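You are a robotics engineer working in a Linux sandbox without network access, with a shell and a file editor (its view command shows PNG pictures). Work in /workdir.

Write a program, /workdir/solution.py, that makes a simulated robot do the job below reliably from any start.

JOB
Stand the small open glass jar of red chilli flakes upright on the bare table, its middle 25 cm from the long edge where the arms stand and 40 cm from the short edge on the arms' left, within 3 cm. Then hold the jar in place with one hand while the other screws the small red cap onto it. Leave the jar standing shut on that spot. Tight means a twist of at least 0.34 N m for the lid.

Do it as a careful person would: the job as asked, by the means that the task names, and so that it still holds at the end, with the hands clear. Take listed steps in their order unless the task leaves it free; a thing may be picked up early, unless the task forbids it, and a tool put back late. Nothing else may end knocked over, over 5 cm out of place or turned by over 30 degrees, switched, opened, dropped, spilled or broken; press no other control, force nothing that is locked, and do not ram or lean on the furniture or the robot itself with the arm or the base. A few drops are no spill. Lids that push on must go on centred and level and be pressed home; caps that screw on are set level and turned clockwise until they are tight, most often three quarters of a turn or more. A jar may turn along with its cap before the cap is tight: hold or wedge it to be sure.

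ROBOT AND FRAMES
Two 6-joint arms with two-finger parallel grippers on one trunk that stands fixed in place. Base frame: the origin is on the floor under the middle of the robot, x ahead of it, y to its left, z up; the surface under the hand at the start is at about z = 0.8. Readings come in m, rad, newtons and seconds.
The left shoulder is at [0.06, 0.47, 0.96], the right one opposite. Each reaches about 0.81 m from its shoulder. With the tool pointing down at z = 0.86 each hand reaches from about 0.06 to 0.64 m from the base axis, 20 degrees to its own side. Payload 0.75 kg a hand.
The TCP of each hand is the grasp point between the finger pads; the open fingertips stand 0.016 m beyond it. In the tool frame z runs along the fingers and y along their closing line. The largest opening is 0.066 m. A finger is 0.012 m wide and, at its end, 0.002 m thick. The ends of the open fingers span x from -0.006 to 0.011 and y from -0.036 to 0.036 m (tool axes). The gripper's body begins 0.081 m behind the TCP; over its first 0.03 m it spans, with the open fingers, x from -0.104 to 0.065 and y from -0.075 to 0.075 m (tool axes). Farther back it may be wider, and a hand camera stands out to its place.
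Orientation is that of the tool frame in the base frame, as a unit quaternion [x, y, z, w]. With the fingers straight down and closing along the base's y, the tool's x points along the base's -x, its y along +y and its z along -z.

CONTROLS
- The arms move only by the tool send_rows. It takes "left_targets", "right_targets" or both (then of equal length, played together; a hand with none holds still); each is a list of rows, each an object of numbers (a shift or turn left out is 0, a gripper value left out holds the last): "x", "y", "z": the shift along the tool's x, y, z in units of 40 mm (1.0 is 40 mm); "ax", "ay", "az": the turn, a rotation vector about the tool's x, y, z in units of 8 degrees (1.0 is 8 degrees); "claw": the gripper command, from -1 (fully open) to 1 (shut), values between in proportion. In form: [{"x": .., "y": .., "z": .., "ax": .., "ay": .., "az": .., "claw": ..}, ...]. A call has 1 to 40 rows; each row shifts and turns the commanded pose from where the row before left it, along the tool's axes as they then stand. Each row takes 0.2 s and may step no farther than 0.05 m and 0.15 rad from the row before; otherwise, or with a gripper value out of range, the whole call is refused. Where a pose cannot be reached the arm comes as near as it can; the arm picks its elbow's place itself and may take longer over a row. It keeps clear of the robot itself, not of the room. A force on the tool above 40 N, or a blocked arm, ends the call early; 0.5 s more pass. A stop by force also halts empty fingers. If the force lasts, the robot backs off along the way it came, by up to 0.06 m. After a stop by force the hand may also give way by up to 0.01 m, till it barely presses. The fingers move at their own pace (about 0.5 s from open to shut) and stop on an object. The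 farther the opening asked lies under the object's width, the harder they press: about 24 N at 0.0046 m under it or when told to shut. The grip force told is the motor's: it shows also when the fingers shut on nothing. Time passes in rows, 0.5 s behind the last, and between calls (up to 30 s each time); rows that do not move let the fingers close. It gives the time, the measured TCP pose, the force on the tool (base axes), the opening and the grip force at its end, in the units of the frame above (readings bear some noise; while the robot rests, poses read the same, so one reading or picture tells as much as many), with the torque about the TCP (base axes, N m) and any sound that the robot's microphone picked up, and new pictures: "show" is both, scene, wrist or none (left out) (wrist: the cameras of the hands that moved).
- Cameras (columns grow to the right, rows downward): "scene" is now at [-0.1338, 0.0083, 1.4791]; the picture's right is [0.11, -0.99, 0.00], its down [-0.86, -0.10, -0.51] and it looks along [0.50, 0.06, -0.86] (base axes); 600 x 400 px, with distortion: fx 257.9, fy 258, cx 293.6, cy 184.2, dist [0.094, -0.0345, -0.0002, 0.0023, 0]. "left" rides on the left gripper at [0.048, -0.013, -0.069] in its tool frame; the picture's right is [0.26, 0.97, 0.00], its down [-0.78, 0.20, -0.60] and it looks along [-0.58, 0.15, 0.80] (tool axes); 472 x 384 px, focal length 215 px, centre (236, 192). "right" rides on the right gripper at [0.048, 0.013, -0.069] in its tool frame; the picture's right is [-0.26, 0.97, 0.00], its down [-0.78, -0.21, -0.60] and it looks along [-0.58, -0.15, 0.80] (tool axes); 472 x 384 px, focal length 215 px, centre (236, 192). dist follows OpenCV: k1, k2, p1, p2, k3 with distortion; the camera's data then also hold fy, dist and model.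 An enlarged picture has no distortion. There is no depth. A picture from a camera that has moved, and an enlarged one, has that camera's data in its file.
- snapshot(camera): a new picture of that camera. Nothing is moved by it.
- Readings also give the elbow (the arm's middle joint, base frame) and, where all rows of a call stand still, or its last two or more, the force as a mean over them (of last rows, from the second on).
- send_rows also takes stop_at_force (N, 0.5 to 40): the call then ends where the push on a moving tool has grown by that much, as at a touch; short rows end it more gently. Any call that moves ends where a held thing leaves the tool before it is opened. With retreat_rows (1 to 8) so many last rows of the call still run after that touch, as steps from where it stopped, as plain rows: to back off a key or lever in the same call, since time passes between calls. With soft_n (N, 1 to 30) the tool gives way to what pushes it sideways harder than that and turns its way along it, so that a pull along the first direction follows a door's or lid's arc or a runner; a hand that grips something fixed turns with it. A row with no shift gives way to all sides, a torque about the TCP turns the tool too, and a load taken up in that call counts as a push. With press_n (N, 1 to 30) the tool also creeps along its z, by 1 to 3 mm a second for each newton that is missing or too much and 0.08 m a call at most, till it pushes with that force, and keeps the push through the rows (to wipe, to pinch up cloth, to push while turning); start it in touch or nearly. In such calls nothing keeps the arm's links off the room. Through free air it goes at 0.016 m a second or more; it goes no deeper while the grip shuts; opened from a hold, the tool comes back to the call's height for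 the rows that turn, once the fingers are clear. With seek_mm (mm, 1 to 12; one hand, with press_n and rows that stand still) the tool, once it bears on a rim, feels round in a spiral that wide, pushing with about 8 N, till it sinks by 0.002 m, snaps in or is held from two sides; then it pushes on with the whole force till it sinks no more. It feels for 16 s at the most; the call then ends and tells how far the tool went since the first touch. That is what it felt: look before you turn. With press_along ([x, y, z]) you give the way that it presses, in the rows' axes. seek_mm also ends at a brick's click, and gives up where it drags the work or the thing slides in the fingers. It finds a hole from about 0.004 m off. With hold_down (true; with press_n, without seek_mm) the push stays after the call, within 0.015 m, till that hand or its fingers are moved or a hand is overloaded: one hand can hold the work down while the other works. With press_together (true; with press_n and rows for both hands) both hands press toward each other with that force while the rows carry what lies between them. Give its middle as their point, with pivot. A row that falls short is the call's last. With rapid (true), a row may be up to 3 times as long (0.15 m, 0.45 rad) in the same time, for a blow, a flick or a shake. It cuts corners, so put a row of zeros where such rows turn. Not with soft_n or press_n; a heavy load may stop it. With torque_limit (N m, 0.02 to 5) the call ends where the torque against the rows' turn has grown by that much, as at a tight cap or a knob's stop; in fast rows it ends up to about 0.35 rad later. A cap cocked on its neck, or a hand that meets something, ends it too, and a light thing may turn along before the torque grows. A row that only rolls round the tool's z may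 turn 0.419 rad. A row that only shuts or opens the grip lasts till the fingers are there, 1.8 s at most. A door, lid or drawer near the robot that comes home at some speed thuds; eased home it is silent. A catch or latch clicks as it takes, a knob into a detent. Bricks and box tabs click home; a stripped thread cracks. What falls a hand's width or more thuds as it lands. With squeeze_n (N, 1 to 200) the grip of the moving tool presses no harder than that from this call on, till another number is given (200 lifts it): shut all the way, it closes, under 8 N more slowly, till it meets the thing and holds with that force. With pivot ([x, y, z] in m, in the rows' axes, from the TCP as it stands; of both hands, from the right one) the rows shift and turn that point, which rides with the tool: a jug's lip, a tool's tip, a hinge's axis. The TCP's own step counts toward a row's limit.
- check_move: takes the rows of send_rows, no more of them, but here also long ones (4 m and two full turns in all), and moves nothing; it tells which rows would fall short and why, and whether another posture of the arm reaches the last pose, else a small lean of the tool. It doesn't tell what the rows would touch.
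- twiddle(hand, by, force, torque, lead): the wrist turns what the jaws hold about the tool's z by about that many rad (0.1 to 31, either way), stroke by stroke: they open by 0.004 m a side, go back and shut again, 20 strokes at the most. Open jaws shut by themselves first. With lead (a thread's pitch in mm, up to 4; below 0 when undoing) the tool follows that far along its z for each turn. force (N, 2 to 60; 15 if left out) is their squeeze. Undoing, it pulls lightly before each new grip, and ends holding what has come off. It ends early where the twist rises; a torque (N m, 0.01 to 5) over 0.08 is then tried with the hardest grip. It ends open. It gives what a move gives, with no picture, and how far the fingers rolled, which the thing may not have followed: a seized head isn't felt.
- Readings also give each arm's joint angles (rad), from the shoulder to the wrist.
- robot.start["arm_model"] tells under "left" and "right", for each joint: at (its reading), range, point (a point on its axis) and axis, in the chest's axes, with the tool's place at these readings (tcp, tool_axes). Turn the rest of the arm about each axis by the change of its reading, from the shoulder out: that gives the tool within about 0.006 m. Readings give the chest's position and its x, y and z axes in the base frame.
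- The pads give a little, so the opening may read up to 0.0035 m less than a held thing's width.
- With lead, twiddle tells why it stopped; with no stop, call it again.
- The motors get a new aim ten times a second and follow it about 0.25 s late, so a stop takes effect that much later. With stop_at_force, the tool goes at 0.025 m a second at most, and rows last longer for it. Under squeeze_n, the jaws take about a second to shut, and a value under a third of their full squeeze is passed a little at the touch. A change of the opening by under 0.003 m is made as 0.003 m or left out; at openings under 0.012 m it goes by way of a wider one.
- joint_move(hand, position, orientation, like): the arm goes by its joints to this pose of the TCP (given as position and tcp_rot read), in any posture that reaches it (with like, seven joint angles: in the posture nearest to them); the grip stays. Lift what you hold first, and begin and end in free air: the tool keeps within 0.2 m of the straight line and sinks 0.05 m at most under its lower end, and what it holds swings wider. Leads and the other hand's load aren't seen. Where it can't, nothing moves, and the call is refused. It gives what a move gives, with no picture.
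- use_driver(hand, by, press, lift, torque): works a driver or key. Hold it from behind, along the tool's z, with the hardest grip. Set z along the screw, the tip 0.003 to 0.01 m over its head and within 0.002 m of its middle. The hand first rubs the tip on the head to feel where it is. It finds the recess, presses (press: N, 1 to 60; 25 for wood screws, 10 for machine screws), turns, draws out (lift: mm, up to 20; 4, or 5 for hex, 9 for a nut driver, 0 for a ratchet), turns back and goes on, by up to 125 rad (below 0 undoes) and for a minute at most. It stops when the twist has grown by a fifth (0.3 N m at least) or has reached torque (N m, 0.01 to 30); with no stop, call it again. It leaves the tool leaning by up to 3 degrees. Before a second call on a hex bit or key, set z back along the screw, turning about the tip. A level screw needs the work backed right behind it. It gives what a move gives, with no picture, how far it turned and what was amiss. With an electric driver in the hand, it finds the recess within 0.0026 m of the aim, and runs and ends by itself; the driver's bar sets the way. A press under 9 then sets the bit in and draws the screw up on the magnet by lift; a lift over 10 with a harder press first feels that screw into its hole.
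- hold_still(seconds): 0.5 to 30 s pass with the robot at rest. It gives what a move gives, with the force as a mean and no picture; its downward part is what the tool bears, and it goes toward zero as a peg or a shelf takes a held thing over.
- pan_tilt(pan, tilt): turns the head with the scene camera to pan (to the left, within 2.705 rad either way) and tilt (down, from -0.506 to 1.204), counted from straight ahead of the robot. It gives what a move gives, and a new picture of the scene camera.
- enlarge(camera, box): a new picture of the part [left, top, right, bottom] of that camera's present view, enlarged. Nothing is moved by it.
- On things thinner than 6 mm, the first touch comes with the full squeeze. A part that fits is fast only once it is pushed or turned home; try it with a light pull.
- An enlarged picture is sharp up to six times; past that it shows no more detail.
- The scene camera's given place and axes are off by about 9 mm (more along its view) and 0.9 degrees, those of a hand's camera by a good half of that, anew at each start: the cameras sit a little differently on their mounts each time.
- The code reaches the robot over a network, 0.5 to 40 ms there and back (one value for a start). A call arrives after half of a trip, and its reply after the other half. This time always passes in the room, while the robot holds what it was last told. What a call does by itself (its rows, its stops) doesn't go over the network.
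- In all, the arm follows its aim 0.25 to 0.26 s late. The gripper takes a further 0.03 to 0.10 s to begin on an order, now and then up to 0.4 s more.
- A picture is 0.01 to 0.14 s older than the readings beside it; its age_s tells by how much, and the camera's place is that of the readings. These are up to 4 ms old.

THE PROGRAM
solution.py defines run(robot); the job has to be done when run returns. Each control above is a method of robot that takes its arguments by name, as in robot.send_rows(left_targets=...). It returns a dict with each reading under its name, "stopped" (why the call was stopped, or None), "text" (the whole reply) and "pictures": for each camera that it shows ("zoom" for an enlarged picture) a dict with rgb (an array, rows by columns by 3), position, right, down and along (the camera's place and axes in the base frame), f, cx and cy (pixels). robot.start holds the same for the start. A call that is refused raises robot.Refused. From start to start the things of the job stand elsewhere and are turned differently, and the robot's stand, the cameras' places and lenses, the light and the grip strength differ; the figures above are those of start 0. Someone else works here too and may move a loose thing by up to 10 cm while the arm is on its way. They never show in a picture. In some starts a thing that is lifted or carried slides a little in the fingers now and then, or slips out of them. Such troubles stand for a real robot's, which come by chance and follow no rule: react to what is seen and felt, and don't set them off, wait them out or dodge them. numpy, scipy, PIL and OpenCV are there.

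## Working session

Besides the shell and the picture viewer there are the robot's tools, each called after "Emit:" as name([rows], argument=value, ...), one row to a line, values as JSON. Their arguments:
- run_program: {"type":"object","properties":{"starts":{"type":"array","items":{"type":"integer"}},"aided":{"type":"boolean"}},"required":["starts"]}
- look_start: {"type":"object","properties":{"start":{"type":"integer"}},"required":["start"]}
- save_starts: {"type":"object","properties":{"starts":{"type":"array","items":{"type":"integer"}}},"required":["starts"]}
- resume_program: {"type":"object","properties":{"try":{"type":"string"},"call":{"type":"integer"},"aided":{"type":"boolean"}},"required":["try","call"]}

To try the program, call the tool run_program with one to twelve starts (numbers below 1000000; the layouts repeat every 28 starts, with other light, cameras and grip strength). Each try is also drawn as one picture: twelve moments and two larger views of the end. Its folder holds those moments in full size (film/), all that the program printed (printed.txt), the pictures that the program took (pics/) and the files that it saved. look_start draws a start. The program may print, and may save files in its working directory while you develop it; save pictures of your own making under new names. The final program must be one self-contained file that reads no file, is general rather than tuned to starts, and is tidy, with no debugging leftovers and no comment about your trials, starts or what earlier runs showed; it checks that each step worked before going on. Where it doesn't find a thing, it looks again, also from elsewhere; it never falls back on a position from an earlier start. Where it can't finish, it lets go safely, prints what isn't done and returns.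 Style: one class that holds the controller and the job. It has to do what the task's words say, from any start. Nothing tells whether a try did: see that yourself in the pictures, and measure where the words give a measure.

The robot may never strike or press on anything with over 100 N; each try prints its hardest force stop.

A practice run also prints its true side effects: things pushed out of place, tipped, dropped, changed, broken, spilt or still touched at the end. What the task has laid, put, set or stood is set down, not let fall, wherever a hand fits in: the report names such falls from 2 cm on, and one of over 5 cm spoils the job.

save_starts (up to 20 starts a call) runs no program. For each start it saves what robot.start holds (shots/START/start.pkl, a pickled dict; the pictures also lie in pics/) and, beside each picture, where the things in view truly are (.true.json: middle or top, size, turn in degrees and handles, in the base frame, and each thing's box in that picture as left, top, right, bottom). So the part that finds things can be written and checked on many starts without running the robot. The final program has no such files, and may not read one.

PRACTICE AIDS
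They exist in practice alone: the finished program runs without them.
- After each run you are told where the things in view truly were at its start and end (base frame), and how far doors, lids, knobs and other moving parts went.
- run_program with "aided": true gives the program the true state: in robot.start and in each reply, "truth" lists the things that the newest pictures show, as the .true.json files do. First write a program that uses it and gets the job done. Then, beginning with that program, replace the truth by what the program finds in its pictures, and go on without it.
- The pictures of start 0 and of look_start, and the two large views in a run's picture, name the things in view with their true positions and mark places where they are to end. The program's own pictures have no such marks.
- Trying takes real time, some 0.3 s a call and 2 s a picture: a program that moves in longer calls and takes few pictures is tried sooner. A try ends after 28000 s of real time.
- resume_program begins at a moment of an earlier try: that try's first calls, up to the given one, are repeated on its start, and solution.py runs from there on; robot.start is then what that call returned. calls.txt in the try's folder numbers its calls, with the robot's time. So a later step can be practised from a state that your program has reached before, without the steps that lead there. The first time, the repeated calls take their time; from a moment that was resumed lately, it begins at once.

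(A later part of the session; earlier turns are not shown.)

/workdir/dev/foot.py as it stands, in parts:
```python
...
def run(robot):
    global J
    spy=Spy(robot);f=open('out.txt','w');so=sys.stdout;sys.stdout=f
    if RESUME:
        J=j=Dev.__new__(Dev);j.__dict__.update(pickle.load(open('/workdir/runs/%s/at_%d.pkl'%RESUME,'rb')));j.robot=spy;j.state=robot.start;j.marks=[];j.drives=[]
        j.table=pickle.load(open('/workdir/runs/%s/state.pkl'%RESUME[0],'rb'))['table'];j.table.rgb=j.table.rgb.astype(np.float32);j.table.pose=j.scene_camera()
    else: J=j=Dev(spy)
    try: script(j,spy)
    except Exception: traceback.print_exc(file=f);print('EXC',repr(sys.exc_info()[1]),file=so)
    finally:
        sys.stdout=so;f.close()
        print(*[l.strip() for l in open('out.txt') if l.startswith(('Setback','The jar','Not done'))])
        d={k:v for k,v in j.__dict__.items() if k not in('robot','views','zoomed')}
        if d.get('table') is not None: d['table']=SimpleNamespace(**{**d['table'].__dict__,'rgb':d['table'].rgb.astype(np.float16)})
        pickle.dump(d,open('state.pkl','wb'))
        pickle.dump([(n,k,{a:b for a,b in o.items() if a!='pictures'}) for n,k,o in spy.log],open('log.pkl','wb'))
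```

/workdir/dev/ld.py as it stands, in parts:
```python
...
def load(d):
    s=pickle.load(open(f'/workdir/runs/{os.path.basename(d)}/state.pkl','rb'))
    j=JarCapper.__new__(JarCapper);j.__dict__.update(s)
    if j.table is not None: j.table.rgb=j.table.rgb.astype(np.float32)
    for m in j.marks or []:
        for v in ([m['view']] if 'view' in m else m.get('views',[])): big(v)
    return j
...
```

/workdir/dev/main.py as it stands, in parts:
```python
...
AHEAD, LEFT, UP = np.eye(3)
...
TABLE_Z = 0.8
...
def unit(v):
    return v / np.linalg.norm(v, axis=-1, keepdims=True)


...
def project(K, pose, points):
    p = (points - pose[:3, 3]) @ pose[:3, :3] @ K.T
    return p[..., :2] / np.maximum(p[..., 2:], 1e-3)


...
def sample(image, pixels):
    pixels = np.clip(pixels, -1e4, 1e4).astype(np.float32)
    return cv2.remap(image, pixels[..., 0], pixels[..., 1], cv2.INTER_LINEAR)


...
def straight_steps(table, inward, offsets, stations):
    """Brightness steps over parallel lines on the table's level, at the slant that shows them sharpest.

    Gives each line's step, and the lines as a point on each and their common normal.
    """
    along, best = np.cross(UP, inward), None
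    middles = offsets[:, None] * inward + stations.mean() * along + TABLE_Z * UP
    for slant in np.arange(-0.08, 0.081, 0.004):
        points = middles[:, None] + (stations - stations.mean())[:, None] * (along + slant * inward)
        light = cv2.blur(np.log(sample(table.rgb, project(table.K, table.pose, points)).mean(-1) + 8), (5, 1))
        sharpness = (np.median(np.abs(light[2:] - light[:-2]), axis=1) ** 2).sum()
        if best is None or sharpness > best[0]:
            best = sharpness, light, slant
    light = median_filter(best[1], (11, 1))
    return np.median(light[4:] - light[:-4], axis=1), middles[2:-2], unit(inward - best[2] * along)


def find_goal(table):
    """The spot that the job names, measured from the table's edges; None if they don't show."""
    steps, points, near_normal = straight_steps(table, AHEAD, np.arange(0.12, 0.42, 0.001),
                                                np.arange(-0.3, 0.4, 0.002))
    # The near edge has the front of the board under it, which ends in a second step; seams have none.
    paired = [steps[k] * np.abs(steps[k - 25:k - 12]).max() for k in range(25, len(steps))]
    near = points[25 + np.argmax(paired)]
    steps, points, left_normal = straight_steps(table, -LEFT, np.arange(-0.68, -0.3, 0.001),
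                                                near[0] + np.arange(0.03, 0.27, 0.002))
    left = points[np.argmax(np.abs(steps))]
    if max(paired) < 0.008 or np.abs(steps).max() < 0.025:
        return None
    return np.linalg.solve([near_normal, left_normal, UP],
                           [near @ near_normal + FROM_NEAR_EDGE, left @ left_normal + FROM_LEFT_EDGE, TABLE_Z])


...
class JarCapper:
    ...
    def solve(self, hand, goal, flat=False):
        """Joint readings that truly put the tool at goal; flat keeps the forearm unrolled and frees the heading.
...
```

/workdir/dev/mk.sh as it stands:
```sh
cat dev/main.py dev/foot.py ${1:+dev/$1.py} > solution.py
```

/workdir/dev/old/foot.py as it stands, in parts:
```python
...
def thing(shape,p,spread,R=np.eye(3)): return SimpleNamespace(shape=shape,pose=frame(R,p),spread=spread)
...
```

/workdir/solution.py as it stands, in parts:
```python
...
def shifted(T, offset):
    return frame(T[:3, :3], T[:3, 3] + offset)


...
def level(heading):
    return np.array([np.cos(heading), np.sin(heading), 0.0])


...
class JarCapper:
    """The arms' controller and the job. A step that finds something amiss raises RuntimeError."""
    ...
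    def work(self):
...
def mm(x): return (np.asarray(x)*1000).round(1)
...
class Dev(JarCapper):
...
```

Emit:
run_program(starts=[60,61,62,63,64,65,66,67], aided=true)

```text
start 60: the program crashed; ended at 0 s after 0 calls; force stops 0; side effects: none; picture: runs/034_start60/film.png
truly, at the start (base frame, m): spice jar middle [0.44, -0.261, 0.858], turned -90.0 degrees; plank table top [0.82, -0.39, 0.8], turned -90.0 degrees; lid middle [0.4, 0.07, 0.809], turned -90.0 degrees; cereal bowl middle [0.44, -0.261, 0.834], turned -90.0 degrees
truly, at the end (base frame, m): spice jar middle [0.44, -0.261, 0.858], turned -90.0 degrees; plank table top [0.82, -0.39, 0.8], turned -90.0 degrees; lid middle [0.4, 0.07, 0.809], turned -90.0 degrees; cereal bowl middle [0.44, -0.261, 0.834], turned -90.0 degrees
EXC AttributeError("Can't get local object 'script.<locals>.close_in'")

Traceback (most recent call last):
  File "solution.py", line 1277, in run
    pickle.dump(d,open('state.pkl','wb'))
    ~~~~~~~~~~~^^^^^^^^^^^^^^^^^^^^^^^^^^
AttributeError: Can't get local object 'script.<locals>.close_in'

start 61: the program crashed; ended at 0 s after 0 calls; force stops 0; side effects: none; picture: runs/034_start61/film.png
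truly, at the start (base frame, m): spice jar middle [0.39, -0.174, 0.858], turned -90.0 degrees; plank table top [0.77, -0.39, 0.8], turned -90.0 degrees; lid middle [0.35, 0.07, 0.809], turned -90.0 degrees; cereal bowl middle [0.39, -0.174, 0.834], turned -90.0 degrees
truly, at the end (base frame, m): spice jar middle [0.39, -0.174, 0.858], turned -90.0 degrees; plank table top [0.77, -0.39, 0.8], turned -90.0 degrees; lid middle [0.35, 0.07, 0.809], turned -90.0 degrees; cereal bowl middle [0.39, -0.174, 0.834], turned -90.0 degrees
EXC AttributeError("Can't get local object 'script.<locals>.close_in'")

Traceback (most recent call last):
  File "solution.py", line 1277, in run
    pickle.dump(d,open('state.pkl','wb'))
    ~~~~~~~~~~~^^^^^^^^^^^^^^^^^^^^^^^^^^
AttributeError: Can't get local object 'script.<locals>.close_in'

start 62: the program crashed; ended at 0 s after 0 calls; force stops 0; side effects: none; picture: runs/034_start62/film.png
truly, at the start (base frame, m): spice jar middle [0.44, -0.253, 0.858], turned -90.0 degrees; plank table top [0.82, -0.39, 0.8], turned -90.0 degrees; lid middle [0.4, 0.07, 0.809], turned -90.0 degrees; cereal bowl middle [0.44, -0.253, 0.834], turned -90.0 degrees; kitchen scale tare button middle [0.574, 0.34, 0.819], slid to -0.0 (shut 0.0, open 0.002); onion piece middle [0.69, -0.281, 0.82], turned 49.0 degrees; onion piece middle [0.696, -0.308, 0.822], turned -90.0 degrees; onion piece middle [0.71, -0.277, 0.82], turned -90.0 degrees; onion piece middle [0.713, -0.381, 0.822], turned -90.0 degrees; onion piece middle [0.708, -0.259, 0.82], turned 47.0 degrees; onion piece middle [0.74, -0.361, 0.832], turned -91.0 degrees; onion piece middle [0.731, -0.255, 0.82], turned -149.0 degrees
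truly, at the end (base frame, m): spice jar middle [0.44, -0.253, 0.858], turned -90.0 degrees; plank table top [0.82, -0.39, 0.8], turned -90.0 degrees; lid middle [0.4, 0.07, 0.809], turned -90.0 degrees; cereal bowl middle [0.44, -0.253, 0.834], turned -90.0 degrees; kitchen scale tare button middle [0.574, 0.34, 0.819], slid to -0.0 (shut 0.0, open 0.002); onion piece middle [0.69, -0.281, 0.82], turned 49.0 degrees; onion piece middle [0.696, -0.308, 0.822], turned -90.0 degrees; onion piece middle [0.71, -0.277, 0.82], turned -90.0 degrees; onion piece middle [0.713, -0.381, 0.822], turned -90.0 degrees; onion piece middle [0.708, -0.259, 0.82], turned 47.0 degrees; onion piece middle [0.74, -0.361, 0.832], turned -91.0 degrees; onion piece middle [0.731, -0.255, 0.82], turned -149.0 degrees
truly, parts that move: kitchen scale tare button slides from 0 (shut) to 2 (open) mm: -0 at the start, -0 to -0 on the way, -0 at the end
EXC AttributeError("Can't get local object 'script.<locals>.close_in'")

Traceback (most recent call last):
  File "solution.py", line 1277, in run
    pickle.dump(d,open('state.pkl','wb'))
    ~~~~~~~~~~~^^^^^^^^^^^^^^^^^^^^^^^^^^
AttributeError: Can't get local object 'script.<locals>.close_in'

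start 63: the program crashed; ended at 0 s after 0 calls; force stops 0; side effects: none; picture: runs/034_start63/film.png
truly, at the start (base frame, m): spice jar middle [0.316, -0.11, 0.858], turned -90.0 degrees; lid middle [0.4, 0.07, 0.809], turned -90.0 degrees; cereal bowl middle [0.316, -0.11, 0.834], turned -90.0 degrees
truly, at the end (base frame, m): spice jar middle [0.316, -0.11, 0.858], turned -90.0 degrees; lid middle [0.4, 0.07, 0.809], turned -90.0 degrees; cereal bowl middle [0.316, -0.11, 0.834], turned -90.0 degrees
EXC AttributeError("Can't get local object 'script.<locals>.close_in'")

Traceback (most recent call last):
  File "solution.py", line 1277, in run
    pickle.dump(d,open('state.pkl','wb'))
    ~~~~~~~~~~~^^^^^^^^^^^^^^^^^^^^^^^^^^
AttributeError: Can't get local object 'script.<locals>.close_in'

start 64: the program crashed; ended at 0 s after 0 calls; force stops 0; side effects: none; picture: runs/034_start64/film.png
truly, at the start (base frame, m): spice jar middle [0.42, -0.16, 0.858], turned -90.0 degrees; plank table top [0.77, -0.44, 0.8], turned -90.0 degrees; lid middle [0.35, 0.02, 0.809], turned -90.0 degrees; cereal bowl middle [0.42, -0.16, 0.834], turned -90.0 degrees; kitchen scale tare button middle [0.524, 0.29, 0.819], slid to -0.0 (shut 0.0, open 0.002); onion piece middle [0.64, -0.331, 0.82], turned 49.0 degrees; onion piece middle [0.646, -0.358, 0.822], turned -90.0 degrees; onion piece middle [0.658, -0.309, 0.82], turned 47.0 degrees; onion piece middle [0.66, -0.327, 0.82], turned -90.0 degrees; onion piece middle [0.671, -0.375, 0.829], turned -89.0 degrees; onion piece middle [0.681, -0.305, 0.82], turned -149.0 degrees; onion piece middle [0.663, -0.431, 0.822], turned -90.0 degrees; onion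 piece middle [0.69, -0.411, 0.832], turned -91.0 degrees; onion piece middle [0.706, -0.299, 0.821], turned -90.0 degrees; onion piece middle [0.709, -0.376, 0.836], turned -92.0 degrees; onion piece middle [0.715, -0.317, 0.83], turned -86.0 degrees
truly, at the end (base frame, m): spice jar middle [0.42, -0.16, 0.858], turned -90.0 degrees; plank table top [0.77, -0.44, 0.8], turned -90.0 degrees; lid middle [0.35, 0.02, 0.809], turned -90.0 degrees; cereal bowl middle [0.42, -0.16, 0.834], turned -90.0 degrees; kitchen scale tare button middle [0.524, 0.29, 0.819], slid to -0.0 (shut 0.0, open 0.002); onion piece middle [0.64, -0.331, 0.82], turned 49.0 degrees; onion piece middle [0.646, -0.358, 0.822], turned -90.0 degrees; onion piece middle [0.658, -0.309, 0.82], turned 47.0 degrees; onion piece middle [0.66, -0.327, 0.82], turned -90.0 degrees; onion piece middle [0.671, -0.375, 0.829], turned -89.0 degrees; onion piece middle [0.681, -0.305, 0.82], turned -149.0 degrees; onion piece middle [0.663, -0.431, 0.822], turned -90.0 degrees; onion piece middle [0.69, -0.411, 0.832], turned -91.0 degrees; onion piece middle [0.706, -0.299, 0.821], turned -90.0 degrees; onion piece middle [0.709, -0.376, 0.836], turned -92.0 degrees; onion piece middle [0.715, -0.317, 0.83], turned -86.0 degrees
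truly, parts that move: kitchen scale tare button slides from 0 (shut) to 2 (open) mm: -0 at the start, -0 to -0 on the way, -0 at the end
EXC AttributeError("Can't get local object 'script.<locals>.close_in'")

Traceback (most recent call last):
  File "solution.py", line 1277, in run
    pickle.dump(d,open('state.pkl','wb'))
    ~~~~~~~~~~~^^^^^^^^^^^^^^^^^^^^^^^^^^
AttributeError: Can't get local object 'script.<locals>.close_in'

start 65: the program crashed; ended at 0 s after 0 calls; force stops 0; side effects: none; picture: runs/034_start65/film.png
truly, at the start (base frame, m): spice jar middle [0.39, -0.268, 0.858], turned -90.0 degrees; plank table top [0.77, -0.44, 0.8], turned -90.0 degrees; lid middle [0.35, 0.02, 0.809], turned -90.0 degrees; cereal bowl middle [0.39, -0.268, 0.834], turned -90.0 degrees; onion piece middle [0.64, -0.331, 0.82], turned 49.0 degrees; onion piece middle [0.646, -0.358, 0.822], turned -90.0 degrees
truly, at the end (base frame, m): spice jar middle [0.39, -0.268, 0.858], turned -90.0 degrees; plank table top [0.77, -0.44, 0.8], turned -90.0 degrees; lid middle [0.35, 0.02, 0.809], turned -90.0 degrees; cereal bowl middle [0.39, -0.268, 0.834], turned -90.0 degrees; onion piece middle [0.64, -0.331, 0.82], turned 49.0 degrees; onion piece middle [0.646, -0.358, 0.822], turned -90.0 degrees
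EXC AttributeError("Can't get local object 'script.<locals>.close_in'")

Traceback (most recent call last):
  File "solution.py", line 1277, in run
    pickle.dump(d,open('state.pkl','wb'))
    ~~~~~~~~~~~^^^^^^^^^^^^^^^^^^^^^^^^^^
AttributeError: Can't get local object 'script.<locals>.close_in'

start 66: the program crashed; ended at 0 s after 0 calls; force stops 0; side effects: none; picture: runs/034_start66/film.png
truly, at the start (base frame, m): spice jar middle [0.44, -0.236, 0.858], turned -90.0 degrees; plank table top [0.82, -0.39, 0.8], turned -90.0 degrees; cereal bowl middle [0.44, -0.236, 0.834], turned -90.0 degrees; lid middle [0.4, 0.07, 0.809], turned -90.0 degrees; onion piece middle [0.69, -0.281, 0.82], turned 49.0 degrees; onion piece middle [0.696, -0.308, 0.822], turned -90.0 degrees; onion piece middle [0.708, -0.259, 0.82], turned 47.0 degrees; onion piece middle [0.71, -0.277, 0.82], turned -90.0 degrees; onion piece middle [0.713, -0.381, 0.822], turned -90.0 degrees; onion piece middle [0.731, -0.255, 0.82], turned -149.0 degrees
truly, at the end (base frame, m): spice jar middle [0.44, -0.236, 0.858], turned -90.0 degrees; plank table top [0.82, -0.39, 0.8], turned -90.0 degrees; cereal bowl middle [0.44, -0.236, 0.834], turned -90.0 degrees; lid middle [0.4, 0.07, 0.809], turned -90.0 degrees; onion piece middle [0.69, -0.281, 0.82], turned 49.0 degrees; onion piece middle [0.696, -0.308, 0.822], turned -90.0 degrees; onion piece middle [0.708, -0.259, 0.82], turned 47.0 degrees; onion piece middle [0.71, -0.277, 0.82], turned -90.0 degrees; onion piece middle [0.713, -0.381, 0.822], turned -90.0 degrees; onion piece middle [0.731, -0.255, 0.82], turned -149.0 degrees
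EXC AttributeError("Can't get local object 'script.<locals>.close_in'")

Traceback (most recent call last):
  File "solution.py", line 1277, in run
    pickle.dump(d,open('state.pkl','wb'))
    ~~~~~~~~~~~^^^^^^^^^^^^^^^^^^^^^^^^^^
AttributeError: Can't get local object 'script.<locals>.close_in'

start 67: the program crashed; ended at 0 s after 0 calls; force stops 0; side effects: none; picture: runs/034_start67/film.png
truly, at the start (base frame, m): spice jar middle [0.264, -0.11, 0.858], turned -90.0 degrees; plank table top [0.77, -0.39, 0.8], turned -90.0 degrees; lid middle [0.35, 0.07, 0.809], turned -90.0 degrees; cereal bowl middle [0.264, -0.11, 0.834], turned -90.0 degrees; onion piece middle [0.64, -0.282, 0.82], turned 49.0 degrees; onion piece middle [0.658, -0.259, 0.82], turned 47.0 degrees; onion piece middle [0.646, -0.308, 0.822], turned -90.0 degrees; kitchen scale middle [0.61, 0.395, 0.809], turned -90.0 degrees
truly, at the end (base frame, m): spice jar middle [0.264, -0.11, 0.858], turned -90.0 degrees; plank table top [0.77, -0.39, 0.8], turned -90.0 degrees; lid middle [0.35, 0.07, 0.809], turned -90.0 degrees; cereal bowl middle [0.264, -0.11, 0.834], turned -90.0 degrees; onion piece middle [0.64, -0.282, 0.82], turned 49.0 degrees; onion piece middle [0.658, -0.259, 0.82], turned 47.0 degrees; onion piece middle [0.646, -0.308, 0.822], turned -90.0 degrees; kitchen scale middle [0.61, 0.395, 0.809], turned -90.0 degrees
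EXC AttributeError("Can't get local object 'script.<locals>.close_in'")

Traceback (most recent call last):
  File "solution.py", line 1277, in run
    pickle.dump(d,open('state.pkl','wb'))
    ~~~~~~~~~~~^^^^^^^^^^^^^^^^^^^^^^^^^^
AttributeError: Can't get local object 'script.<locals>.close_in'
```

```bash
cd /workdir; cat > dev/s14.py <<'EOF'

def script(j,spy):
    rng=np.random.default_rng(int(abs(spy.start['left_position'][0]*1e4+spy.start['right_position'][1]*1e7)))
    done=set();ci=JarCapper.close_in
    def close_in(s,thing,gp,offsets,within):
        if thing.name not in done:
            done.add(thing.name)
            d=rng.choice([0.02,0.035,0.05,0.07,0.1])*level(rng.uniform(0,6.28))
            thing.pose=shifted(thing.pose,d)
            if thing.name=='jar' and rng.random()<0.5: s.bowl=s.bowl+d
            print('Setback(fake): %s moved by'%thing.name,mm(d))
        return ci(s,thing,gp,offsets,within)
    Dev.close_in=close_in
    j.work()
EOF
sh dev/mk.sh s14; python3 -c "import ast;ast.parse(open('solution.py').read())"
```

```text
(no output)
```

Emit:
run_program(starts=[60,61,62,63,64,65,66,67], aided=true)

```text
start 60: the program ran to its end; ended at 265 s after 218 calls; force stops 0; side effects: none; picture: runs/035_start60/film.png
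truly, at the start (base frame, m): spice jar middle [0.44, -0.261, 0.858], turned -90.0 degrees; plank table top [0.82, -0.39, 0.8], turned -90.0 degrees; lid middle [0.4, 0.07, 0.809], turned -90.0 degrees; cereal bowl middle [0.44, -0.261, 0.834], turned -90.0 degrees
truly, at the end (base frame, m): spice jar middle [0.495, 0.132, 0.85], turned -73.0 degrees; cereal bowl middle [0.44, -0.261, 0.834], turned -90.0 degrees; kitchen scale tare button middle [0.574, 0.34, 0.819], slid to -0.0 (shut 0.0, open 0.002); lid middle [0.495, 0.132, 0.895], turned -4.0 degrees
truly, parts that move: kitchen scale tare button slides from 0 (shut) to 2 (open) mm: -0 at the start, -0 to -0 on the way, -0 at the end
Setback(fake): cap moved by [-7.7 69.6  0. ] Setback: the cap isn't where it was. Setback(fake): jar moved by [-10.9  33.2   0. ] Setback: the jar isn't where it was. The jar stands shut on its spot.

start 61: the program ran to its end; ended at 270 s after 220 calls; force stops 0; side effects: none; picture: runs/035_start61/film.png
truly, at the start (base frame, m): spice jar middle [0.39, -0.174, 0.858], turned -90.0 degrees; plank table top [0.77, -0.39, 0.8], turned -90.0 degrees; lid middle [0.35, 0.07, 0.809], turned -90.0 degrees; cereal bowl middle [0.39, -0.174, 0.834], turned -90.0 degrees
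truly, at the end (base frame, m): spice jar middle [0.463, 0.13, 0.85], turned -71.0 degrees; plank table top [0.77, -0.39, 0.8], turned -90.0 degrees; lid middle [0.463, 0.13, 0.895], turned 15.0 degrees; cereal bowl middle [0.39, -0.174, 0.834], turned -90.0 degrees; kitchen scale middle [0.61, 0.395, 0.809], turned -90.0 degrees
truly, parts that move: kitchen scale tare button slides from 0 (shut) to 2 (open) mm: -0 at the start, -0 to -0 on the way, -0 at the end
Setback(fake): cap moved by [19.8 -2.8  0. ] Setback: the cap isn't where it was. Setback(fake): jar moved by [-16.1  11.8   0. ] Setback: the jar isn't where it was. The jar stands shut on its spot.

start 62: the program ran to its end; ended at 261 s after 216 calls; force stops 0; side effects: none; picture: runs/035_start62/film.png
truly, at the start (base frame, m): spice jar middle [0.44, -0.253, 0.858], turned -90.0 degrees; plank table top [0.82, -0.39, 0.8], turned -90.0 degrees; lid middle [0.4, 0.07, 0.809], turned -90.0 degrees; cereal bowl middle [0.44, -0.253, 0.834], turned -90.0 degrees; kitchen scale tare button middle [0.574, 0.34, 0.819], slid to -0.0 (shut 0.0, open 0.002); onion piece middle [0.69, -0.281, 0.82], turned 49.0 degrees; onion piece middle [0.696, -0.308, 0.822], turned -90.0 degrees; onion piece middle [0.71, -0.277, 0.82], turned -90.0 degrees; onion piece middle [0.713, -0.381, 0.822], turned -90.0 degrees; onion piece middle [0.708, -0.259, 0.82], turned 47.0 degrees; onion piece middle [0.74, -0.361, 0.832], turned -91.0 degrees; onion piece middle [0.731, -0.255, 0.82], turned -149.0 degrees
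truly, at the end (base frame, m): spice jar middle [0.497, 0.135, 0.85], turned -77.0 degrees; cereal bowl middle [0.44, -0.253, 0.834], turned -90.0 degrees; kitchen scale tare button middle [0.574, 0.34, 0.819], slid to -0.0 (shut 0.0, open 0.002); lid middle [0.497, 0.135, 0.895], turned 7.0 degrees
truly, parts that move: kitchen scale tare button slides from 0 (shut) to 2 (open) mm: -0 at the start, -0 to -0 on the way, -0 at the end
Setback(fake): cap moved by [96.9 24.8  0. ] Setback: the cap isn't where it was. Setback(fake): jar moved by [34.5 -5.7  0. ] Setback: the jar isn't where it was. The jar stands shut on its spot.

start 63: the program ran to its end; ended at 305 s after 242 calls; force stops 0; side effects: none; picture: runs/035_start63/film.png
truly, at the start (base frame, m): spice jar middle [0.316, -0.11, 0.858], turned -90.0 degrees; lid middle [0.4, 0.07, 0.809], turned -90.0 degrees; cereal bowl middle [0.316, -0.11, 0.834], turned -90.0 degrees
truly, at the end (base frame, m): spice jar middle [0.498, 0.142, 0.85], turned -88.0 degrees; plank table top [0.82, -0.39, 0.8], turned -90.0 degrees; kitchen scale tare button middle [0.574, 0.34, 0.819], slid to -0.0 (shut 0.0, open 0.002); lid middle [0.498, 0.142, 0.895], turned -6.0 degrees
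truly, parts that move: kitchen scale tare button slides from 0 (shut) to 2 (open) mm: -0 at the start, -0 to -0 on the way, -0 at the end
Setback(fake): cap moved by [ 31.3 -62.6   0. ] Setback: the cap isn't where it was. Setback(fake): jar moved by [-54.7 -83.7   0. ] Setback: the jar isn't where it was. Setback: the jar has slid in the fingers. The jar stands shut on its spot.

start 64: the program ran to its end; ended at 289 s after 244 calls; force stops 0; side effects: none; picture: runs/035_start64/film.png
truly, at the start (base frame, m): spice jar middle [0.42, -0.16, 0.858], turned -90.0 degrees; plank table top [0.77, -0.44, 0.8], turned -90.0 degrees; lid middle [0.35, 0.02, 0.809], turned -90.0 degrees; cereal bowl middle [0.42, -0.16, 0.834], turned -90.0 degrees; kitchen scale tare button middle [0.524, 0.29, 0.819], slid to -0.0 (shut 0.0, open 0.002); onion piece middle [0.64, -0.331, 0.82], turned 49.0 degrees; onion piece middle [0.646, -0.358, 0.822], turned -90.0 degrees; onion piece middle [0.658, -0.309, 0.82], turned 47.0 degrees; onion piece middle [0.66, -0.327, 0.82], turned -90.0 degrees; onion piece middle [0.671, -0.375, 0.829], turned -89.0 degrees; onion piece middle [0.681, -0.305, 0.82], turned -149.0 degrees; onion piece middle [0.663, -0.431, 0.822], turned -90.0 degrees; onion piece middle [0.69, -0.411, 0.832], turned -91.0 degrees; onion piece middle [0.706, -0.299, 0.821], turned -90.0 degrees; onion piece middle [0.709, -0.376, 0.836], turned -92.0 degrees; onion piece middle [0.715, -0.317, 0.83], turned -86.0 degrees
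truly, at the end (base frame, m): spice jar middle [0.459, 0.084, 0.85], turned -80.0 degrees; plank table top [0.77, -0.44, 0.8], turned -90.0 degrees; kitchen scale tare button middle [0.524, 0.29, 0.819], slid to -0.0 (shut 0.0, open 0.002); cereal bowl middle [0.42, -0.16, 0.834], turned -90.0 degrees; kitchen scale middle [0.61, 0.345, 0.809], turned -90.0 degrees
truly, parts that move: kitchen scale tare button slides from 0 (shut) to 2 (open) mm: -0 at the start, -0 to -0 on the way, -0 at the end
Setback(fake): cap moved by [ 38.2 -32.3   0. ] Setback: the cap isn't where it was. Setback(fake): jar moved by [-39.4  57.9   0. ] Setback: the jar isn't where it was. The jar stands shut on its spot.

start 65: the program ran to its end; ended at 350 s after 262 calls; force stops 0; side effects: none; picture: runs/035_start65/film.png
truly, at the start (base frame, m): spice jar middle [0.39, -0.268, 0.858], turned -90.0 degrees; plank table top [0.77, -0.44, 0.8], turned -90.0 degrees; lid middle [0.35, 0.02, 0.809], turned -90.0 degrees; cereal bowl middle [0.39, -0.268, 0.834], turned -90.0 degrees; onion piece middle [0.64, -0.331, 0.82], turned 49.0 degrees; onion piece middle [0.646, -0.358, 0.822], turned -90.0 degrees
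truly, at the end (base frame, m): spice jar middle [0.453, 0.091, 0.85], turned -69.0 degrees; plank table top [0.77, -0.44, 0.8], turned -90.0 degrees; cereal bowl middle [0.39, -0.268, 0.834], turned -90.0 degrees; kitchen scale tare button middle [0.524, 0.29, 0.819], slid to -0.0 (shut 0.0, open 0.002); lid middle [0.453, 0.091, 0.895], turned 13.0 degrees
truly, parts that move: kitchen scale tare button slides from 0 (shut) to 2 (open) mm: -0 at the start, -0 to -0 on the way, -0 at the end
Setback: the table's edges don't show. Setback: the table's edges don't show. Setback(fake): cap moved by [-69.   72.4   0. ] Setback: the cap isn't where it was. Setback(fake): jar moved by [-49.1 -49.9   0. ] Setback: the jar isn't where it was. The jar stands shut on its spot.

start 66: the program ran to its end; ended at 301 s after 245 calls; force stops 0; side effects: none; picture: runs/035_start66/film.png
truly, at the start (base frame, m): spice jar middle [0.44, -0.236, 0.858], turned -90.0 degrees; plank table top [0.82, -0.39, 0.8], turned -90.0 degrees; cereal bowl middle [0.44, -0.236, 0.834], turned -90.0 degrees; lid middle [0.4, 0.07, 0.809], turned -90.0 degrees; onion piece middle [0.69, -0.281, 0.82], turned 49.0 degrees; onion piece middle [0.696, -0.308, 0.822], turned -90.0 degrees; onion piece middle [0.708, -0.259, 0.82], turned 47.0 degrees; onion piece middle [0.71, -0.277, 0.82], turned -90.0 degrees; onion piece middle [0.713, -0.381, 0.822], turned -90.0 degrees; onion piece middle [0.731, -0.255, 0.82], turned -149.0 degrees
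truly, at the end (base frame, m): spice jar middle [0.491, 0.129, 0.85], turned -69.0 degrees; cereal bowl middle [0.44, -0.236, 0.834], turned -90.0 degrees; kitchen scale tare button middle [0.574, 0.34, 0.819], slid to -0.0 (shut 0.0, open 0.002); lid middle [0.491, 0.129, 0.895], turned -3.0 degrees
truly, parts that move: kitchen scale tare button slides from 0 (shut) to 2 (open) mm: -0 at the start, -0 to -0 on the way, -0 at the end
Setback(fake): cap moved by [ 45.2 -21.3   0. ] Setback: the cap isn't where it was. Setback(fake): jar moved by [19.7  3.3  0. ] Setback: the jar isn't where it was. Setback: the jar has slid in the fingers. The jar stands shut on its spot.

start 67: the program ran to its end; ended at 265 s after 212 calls; force stops 0; side effects: none; picture: runs/035_start67/film.png
truly, at the start (base frame, m): spice jar middle [0.264, -0.11, 0.858], turned -90.0 degrees; plank table top [0.77, -0.39, 0.8], turned -90.0 degrees; lid middle [0.35, 0.07, 0.809], turned -90.0 degrees; cereal bowl middle [0.264, -0.11, 0.834], turned -90.0 degrees; onion piece middle [0.64, -0.282, 0.82], turned 49.0 degrees; onion piece middle [0.658, -0.259, 0.82], turned 47.0 degrees; onion piece middle [0.646, -0.308, 0.822], turned -90.0 degrees; kitchen scale middle [0.61, 0.395, 0.809], turned -90.0 degrees
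truly, at the end (base frame, m): spice jar middle [0.464, 0.128, 0.85], turned -96.0 degrees; plank table top [0.77, -0.39, 0.8], turned -90.0 degrees; kitchen scale tare button middle [0.524, 0.34, 0.819], slid to -0.0 (shut 0.0, open 0.002); lid middle [0.464, 0.128, 0.895], turned 0.0 degrees; kitchen scale middle [0.61, 0.395, 0.809], turned -90.0 degrees
truly, parts that move: kitchen scale tare button slides from 0 (shut) to 2 (open) mm: -0 at the start, -0 to -0 on the way, -0 at the end
Setback(fake): cap moved by [ 22.5 -26.8   0. ] Setback: the cap isn't where it was. Setback(fake): jar moved by [-33.   61.7   0. ] Setback: the jar isn't where it was. The jar stands shut on its spot.
```

```bash
cd /workdir; cp dev/main.py solution.py; cat > dev/edge.py <<'EOF'
import sys,glob,pickle,numpy as np
sys.path.insert(0,'/workdir/dev')
from main import *
def scores(table):
    steps, points, nn = straight_steps(table, AHEAD, np.arange(0.12, 0.42, 0.001), np.arange(-0.3, 0.4, 0.002))
    paired = np.array([steps[k] * np.abs(steps[k - 25:k - 12]).max() for k in range(25, len(steps))])
    k=paired.argmax();near=points[25+k];sec=np.delete(paired,np.arange(max(k-6,0),min(k+7,len(paired)))).max()
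    s1=steps
    steps, points, ln = straight_steps(table, -LEFT, np.arange(-0.68, -0.3, 0.001), near[0] + np.arange(0.03, 0.27, 0.002))
    a=np.abs(steps);j=a.argmax();sec2=np.delete(a,np.arange(max(j-8,0),min(j+9,len(a)))).max()
    g=np.linalg.solve([nn, ln, UP],[near @ nn + 0.25, points[j] @ ln + 0.4, TABLE_Z])
    return paired.max(),sec,s1[25+k],steps[j],sec2,g
if __name__=='__main__':
  R=[]
  for f in sorted(glob.glob('/workdir/runs/0[23][2-7]_*/state.pkl')):
    try: d=pickle.load(open(f,'rb'))
    except Exception as e: continue
    t=d.get('table')
    if t is None: continue
    t.rgb=t.rgb.astype(np.float32)
    p,ps,st,l,ls,g=scores(t)
    e=g[:2]-[min((0.46,0.51),key=lambda v:abs(v-g[0])),min((0.08,0.13),key=lambda v:abs(v-g[1]))]
    R.append((f.split('/')[-2],p,ps,st,l,ls,*(e*1000)))
  pickle.dump(R,open('/workdir/dev/edge.pkl','wb'))
  print(len(R))
  for key in (1,4):
    for r in sorted(R,key=lambda r:abs(r[key]))[:10]: print('%s paired %.4f (2nd %.4f, step %.3f) left %.3f (2nd %.3f) err %.1f %.1f'%r)
    print()
  print('max err',np.abs([r[6:] for r in R]).max(0))
EOF
python3 dev/edge.py
```

```text
73
025_start54 paired 0.0369 (2nd 0.0051, step 0.151) left 0.147 (2nd 0.012) err -0.7 -2.0
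027_start54 paired 0.0371 (2nd 0.0057, step 0.152) left 0.149 (2nd 0.012) err -1.7 -0.4
023_start3 paired 0.0375 (2nd 0.0109, step 0.110) left 0.082 (2nd 0.009) err 2.6 2.8
022_start3 paired 0.0390 (2nd 0.0166, step 0.116) left 0.084 (2nd 0.008) err 3.6 2.8
022_start6 paired 0.0398 (2nd 0.0096, step 0.154) left 0.151 (2nd 0.015) err -2.6 -0.8
023_start6 paired 0.0413 (2nd 0.0087, step 0.154) left 0.157 (2nd 0.014) err -3.9 -0.8
022_start21 paired 0.0420 (2nd 0.0138, step 0.142) left 0.198 (2nd 0.012) err 7.3 0.6
025_start87 paired 0.0465 (2nd 0.0179, step 0.113) left 0.090 (2nd 0.007) err 2.6 4.2
035_start62 paired 0.0472 (2nd 0.0061, step 0.173) left 0.129 (2nd 0.016) err -3.0 1.2
024_start10 paired 0.0480 (2nd 0.0089, step 0.153) left 0.128 (2nd 0.014) err 2.0 4.2

023_start17 paired 0.5741 (2nd 0.0401, step 0.818) left 0.027 (2nd 0.011) err -1.3 4.0
035_start65 paired 0.7037 (2nd 0.0380, step 0.923) left 0.027 (2nd 0.009) err -1.0 -0.0
023_start16 paired 0.5539 (2nd 0.0221, step 0.816) left 0.049 (2nd 0.016) err -0.1 3.0
032_start50 paired 0.4595 (2nd 0.0199, step 0.757) left 0.053 (2nd 0.019) err 4.3 2.8
035_start64 paired 0.4507 (2nd 0.0229, step 0.731) left 0.053 (2nd 0.009) err 1.6 -0.2
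022_start5 paired 0.3632 (2nd 0.0332, step 0.656) left 0.057 (2nd 0.012) err 2.7 1.8
023_start5 paired 0.3628 (2nd 0.0237, step 0.678) left 0.057 (2nd 0.013) err 3.0 3.4
032_start44 paired 0.4232 (2nd 0.0202, step 0.720) left 0.061 (2nd 0.007) err -1.3 1.4
035_start66 paired 0.0497 (2nd 0.0054, step 0.175) left 0.067 (2nd 0.010) err 1.7 1.5
032_start47 paired 0.4445 (2nd 0.0244, step 0.719) left 0.074 (2nd 0.009) err 2.0 -3.0

max err [10.         9.1236324]
```

```bash
cd /workdir; cat > dev/edge2.py <<'EOF'
from edge import *
import cv2
T=[]
for r in ['035_start65','023_start17','023_start16','032_start50','035_start66','022_start3']:
    t=pickle.load(open('/workdir/runs/%s/state.pkl'%r,'rb'))['table'];t.rgb=t.rgb.astype(np.float32)
    g=np.stack(np.meshgrid(np.arange(0.75,0.15,-0.0015),np.arange(0.75,0.25,-0.0015),TABLE_Z,indexing='ij'),-1)[:,:,0]
    im=sample(t.rgb,project(t.K,t.pose,g));im=np.clip(im*110/np.median(im[im>0]),0,255).astype(np.uint8)[...,::-1].copy()
    cv2.putText(im,r,(4,16),0,0.5,(0,255,255),1);T.append(im)
cv2.imwrite('o.png',np.vstack([np.hstack(T[:3]),np.hstack(T[3:])]))
EOF
cd dev; python3 edge2.py
```

```text
(no output)
```

View /workdir/dev/o.png

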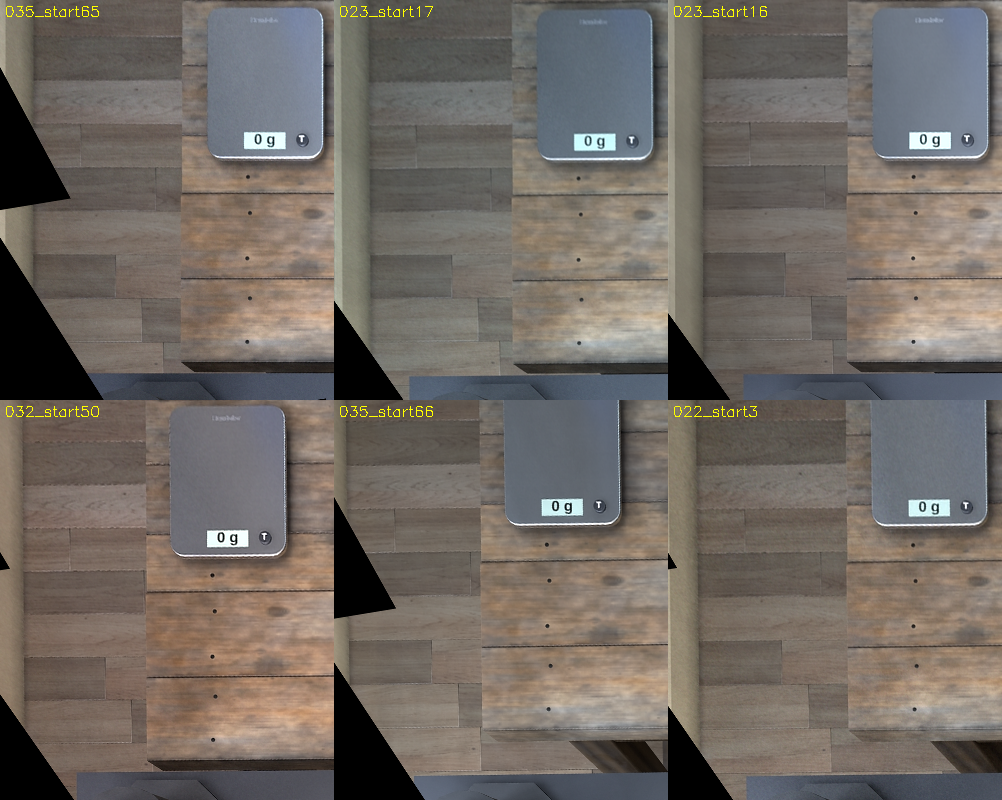

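```bash
cd /workdir/dev; cat > edge3.py <<'EOF'
from edge import *
def straight_steps2(table, inward, offsets, stations):
    along, best = np.cross(UP, inward), None
    middles = offsets[:, None] * inward + stations.mean() * along + TABLE_Z * UP
    for slant in np.arange(-0.08, 0.081, 0.004):
        points = middles[:, None] + (stations - stations.mean())[:, None] * (along + slant * inward)
        light = cv2.blur(np.log(sample(table.rgb, project(table.K, table.pose, points)) + 8), (5, 1))
        sharpness = (np.median(np.abs(light[2:] - light[:-2]).mean(-1), axis=1) ** 2).sum()
        if best is None or sharpness > best[0]:
            best = sharpness, light, slant
    light = median_filter(best[1], (11, 1, 1))
    return light[4:] - light[:-4], middles[2:-2], unit(inward - best[2] * along)
from multiprocessing import Pool
def one(f):
    try: t=pickle.load(open(f,'rb')).get('table')
    except Exception: return
    if t is None: return
    t.rgb=t.rgb.astype(np.float32)
    S, points, nn = straight_steps2(t, AHEAD, np.arange(0.12, 0.42, 0.001), np.arange(-0.3, 0.4, 0.002))
    steps=np.median(S.mean(-1),axis=1)
    paired = np.array([steps[k] * np.abs(steps[k - 25:k - 12]).max() for k in range(25, len(steps))])
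    k=paired.argmax();near=points[25+k];sec=np.delete(paired,np.arange(max(k-6,0),min(k+7,len(paired)))).max()
    S, points, ln = straight_steps2(t, -LEFT, np.arange(-0.68, -0.3, 0.001), near[0] + np.arange(0.03, 0.27, 0.002))
    out=[f.split('/')[-2],paired.max(),sec]
    for a in (np.median(np.abs(S.mean(-1)),1),np.median(np.abs(S).max(-1),1)):
        j=a.argmax();sec2=np.delete(a,np.arange(max(j-8,0),min(j+9,len(a)))).max()
        g=np.linalg.solve([nn, ln, UP],[near @ nn + 0.25, points[j] @ ln + 0.4, TABLE_Z])
        e=g[:2]-[min((0.46,0.51),key=lambda v:abs(v-g[0])),min((0.08,0.13),key=lambda v:abs(v-g[1]))]
        out+=[a.max(),sec2,*(e*1000)]
    return tuple(out)
if __name__=='__main__':
    with Pool(4) as p: R=[r for r in p.map(one,sorted(glob.glob('/workdir/runs/0[23][2-7]_*/state.pkl'))) if r]
    print(len(R))
    for key in (lambda r:r[1]/r[2],lambda r:r[3],lambda r:r[7],lambda r:r[7]/r[8]):
        for r in sorted(R,key=key)[:5]: print('%s paired %.4f (2nd %.4f) | abs %.3f (2nd %.3f) err %.1f %.1f | colour %.3f (2nd %.3f) err %.1f %.1f'%r)
        print()
    A=np.array([r[1:] for r in R]);print('max',np.abs(A).max(0).round(3));print('rms',np.sqrt((A**2).mean(0)).round(3))
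    O=np.array([r[6:] for r in pickle.load(open('edge.pkl','rb'))]);print('old rms',np.sqrt((O**2).mean(0)),O.mean(0),'new mean',A[:,-2:].mean(0))
EOF
time python3 edge3.py
```

```text
73
022_start21 paired 0.0409 (2nd 0.0137) | abs 0.196 (2nd 0.018) err 7.3 0.6 | colour 0.232 (2nd 0.025) err 7.3 -1.4
027_start38 paired 0.0495 (2nd 0.0166) | abs 0.215 (2nd 0.019) err 2.0 1.2 | colour 0.251 (2nd 0.024) err 2.0 1.2
022_start3 paired 0.0382 (2nd 0.0118) | abs 0.080 (2nd 0.020) err 2.6 3.2 | colour 0.100 (2nd 0.026) err 2.6 3.2
025_start38 paired 0.0516 (2nd 0.0135) | abs 0.217 (2nd 0.019) err 0.7 1.2 | colour 0.253 (2nd 0.024) err 0.7 1.2
022_start6 paired 0.0390 (2nd 0.0097) | abs 0.149 (2nd 0.019) err -2.6 -0.8 | colour 0.184 (2nd 0.026) err -2.6 -0.8

035_start65 paired 0.7078 (2nd 0.0385) | abs 0.046 (2nd 0.017) err -1.0 -1.0 | colour 0.108 (2nd 0.026) err -1.0 -1.0
023_start17 paired 0.5780 (2nd 0.0397) | abs 0.048 (2nd 0.022) err -1.3 3.0 | colour 0.084 (2nd 0.026) err -1.3 4.0
022_start5 paired 0.3632 (2nd 0.0317) | abs 0.060 (2nd 0.018) err 2.7 1.8 | colour 0.102 (2nd 0.024) err 2.7 1.8
023_start16 paired 0.5546 (2nd 0.0218) | abs 0.060 (2nd 0.018) err -0.1 3.0 | colour 0.119 (2nd 0.026) err -0.1 2.0
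023_start5 paired 0.3606 (2nd 0.0230) | abs 0.060 (2nd 0.017) err 3.0 2.4 | colour 0.102 (2nd 0.023) err 3.0 3.4

023_start17 paired 0.5780 (2nd 0.0397) | abs 0.048 (2nd 0.022) err -1.3 3.0 | colour 0.084 (2nd 0.026) err -1.3 4.0
035_start66 paired 0.0495 (2nd 0.0051) | abs 0.066 (2nd 0.018) err 1.7 1.5 | colour 0.093 (2nd 0.024) err 1.7 1.5
023_start3 paired 0.0366 (2nd 0.0089) | abs 0.080 (2nd 0.018) err 1.6 2.8 | colour 0.100 (2nd 0.024) err 1.6 1.8
022_start3 paired 0.0382 (2nd 0.0118) | abs 0.080 (2nd 0.020) err 2.6 3.2 | colour 0.100 (2nd 0.026) err 2.6 3.2
035_start64 paired 0.4550 (2nd 0.0234) | abs 0.061 (2nd 0.019) err 1.6 -0.2 | colour 0.101 (2nd 0.024) err 1.7 -1.2

023_start17 paired 0.5780 (2nd 0.0397) | abs 0.048 (2nd 0.022) err -1.3 3.0 | colour 0.084 (2nd 0.026) err -1.3 4.0
032_start50 paired 0.4686 (2nd 0.0203) | abs 0.069 (2nd 0.024) err 4.3 2.8 | colour 0.127 (2nd 0.034) err 4.3 2.8
035_start66 paired 0.0495 (2nd 0.0051) | abs 0.066 (2nd 0.018) err 1.7 1.5 | colour 0.093 (2nd 0.024) err 1.7 1.5
022_start3 paired 0.0382 (2nd 0.0118) | abs 0.080 (2nd 0.020) err 2.6 3.2 | colour 0.100 (2nd 0.026) err 2.6 3.2
024_start20 paired 0.4796 (2nd 0.0226) | abs 0.094 (2nd 0.024) err 5.3 -2.8 | colour 0.122 (2nd 0.030) err 5.3 -2.8

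max [ 0.708  0.041  0.247  0.024 10.     9.124  0.298  0.034 10.    10.123]
rms [0.379 0.021 0.136 0.018 3.579 3.641 0.173 0.025 3.579 3.681]
old rms [3.59700736 3.68457283] [ 0.8516823  -0.43033733] new mean [ 0.79726257 -0.61680469]
real	0m23.562s
user	0m44.282s
sys	0m1.791s
```

```bash
cd /workdir; python3 - <<'EOF'
p='dev/main.py'
s=open(p).read()
def rep(a,b):
    global s
    assert s.count(a)==1,a
    s=s.replace(a,b)
rep('''    """Brightness steps over parallel lines on the table's level, at the slant that shows them sharpest.

    Gives each line's step, and the lines as a point on each and their common normal.''','''    """Colour steps over parallel lines on the table's level, at the slant that shows them sharpest.

    Gives each line's step at each station, and the lines as a point on each and their common normal.''')
rep('''project(table.K, table.pose, points)).mean(-1) + 8), (5, 1))
        sharpness = (np.median(np.abs(light[2:] - light[:-2]), axis=1) ** 2).sum()''','''project(table.K, table.pose, points)) + 8), (5, 1))
        sharpness = (np.median(np.abs(light[2:] - light[:-2]).mean(-1), axis=1) ** 2).sum()''')
rep('''    light = median_filter(best[1], (11, 1))
    return np.median(light[4:] - light[:-4], axis=1), middles[2:-2]''','''    light = median_filter(best[1], (11, 1, 1))
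    return light[4:] - light[:-4], middles[2:-2]''')
rep('''    paired = [steps[k] * np.abs(steps[k - 25:k - 12]).max() for k in range(25, len(steps))]
''','''    steps = np.median(steps.mean(-1), axis=1)
    paired = [steps[k] * np.abs(steps[k - 25:k - 12]).max() for k in range(25, len(steps))]
''')
rep("np.arange(-0.68, -0.3, 0.001)","np.arange(-0.66, -0.3, 0.001)")
rep('''    left = points[np.argmax(np.abs(steps))]
    if max(paired) < 0.008 or np.abs(steps).max() < 0.025:''','''    # The floor beyond the left edge is now lighter, now darker than the table, so a step of either sign counts.
    steps = np.median(np.abs(steps).max(-1), axis=1)
    left = points[np.argmax(steps)]
    if max(paired) < 0.008 or steps.max() < 0.045:''')
open(p,'w').write(s)
EOF
cat > dev/edge4.py <<'EOF'
import sys,glob,pickle,numpy as np
sys.path.insert(0,'/workdir/dev')
from main import *
from multiprocessing import Pool
def one(f):
    try: t=pickle.load(open(f,'rb')).get('table')
    except Exception: return
    if t is None: return
    t.rgb=t.rgb.astype(np.float32);g=find_goal(t)
    return (g[:2]-[min((0.46,0.51),key=lambda v:abs(v-g[0])),min((0.08,0.13),key=lambda v:abs(v-g[1]))]).tolist()
with Pool(4) as p: R=np.array([r for r in p.map(one,sorted(glob.glob('/workdir/runs/0[23][2-7]_*/state.pkl'))) if r])
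print(len(R),np.abs(R).max(0),R.std(0))
EOF
python3 dev/edge4.py; cp dev/main.py solution.py; awk 'length>120' solution.py; sed -n '/^def straight_steps/,/^def find_bowl/p' solution.py
```

```text
73 [0.01       0.01012331] [0.00348893 0.00362337]
def straight_steps(table, inward, offsets, stations):
    """Colour steps over parallel lines on the table's level, at the slant that shows them sharpest.

    Gives each line's step at each station, and the lines as a point on each and their common normal.
    """
    along, best = np.cross(UP, inward), None
    middles = offsets[:, None] * inward + stations.mean() * along + TABLE_Z * UP
    for slant in np.arange(-0.08, 0.081, 0.004):
        points = middles[:, None] + (stations - stations.mean())[:, None] * (along + slant * inward)
        light = cv2.blur(np.log(sample(table.rgb, project(table.K, table.pose, points)) + 8), (5, 1))
        sharpness = (np.median(np.abs(light[2:] - light[:-2]).mean(-1), axis=1) ** 2).sum()
        if best is None or sharpness > best[0]:
            best = sharpness, light, slant
    light = median_filter(best[1], (11, 1, 1))
    return light[4:] - light[:-4], middles[2:-2], unit(inward - best[2] * along)


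def find_goal(table):
    """The spot that the job names, measured from the table's edges; None if they don't show."""
    steps, points, near_normal = straight_steps(table, AHEAD, np.arange(0.12, 0.42, 0.001),
                                                np.arange(-0.3, 0.4, 0.002))
    # The near edge has the front of the board under it, which ends in a second step; seams have none.
    steps = np.median(steps.mean(-1), axis=1)
    paired = [steps[k] * np.abs(steps[k - 25:k - 12]).max() for k in range(25, len(steps))]
    near = points[25 + np.argmax(paired)]
    steps, points, left_normal = straight_steps(table, -LEFT, np.arange(-0.66, -0.3, 0.001),
                                                near[0] + np.arange(0.03, 0.27, 0.002))
    # The floor beyond the left edge is now lighter, now darker than the table, so a step of either sign counts.
    steps = np.median(np.abs(steps).max(-1), axis=1)
    left = points[np.argmax(steps)]
    if max(paired) < 0.008 or steps.max() < 0.045:
        return None
    return np.linalg.solve([near_normal, left_normal, UP],
                           [near @ near_normal + FROM_NEAR_EDGE, left @ left_normal + FROM_LEFT_EDGE, TABLE_Z])


def find_bowl(view, step=0.002):
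```

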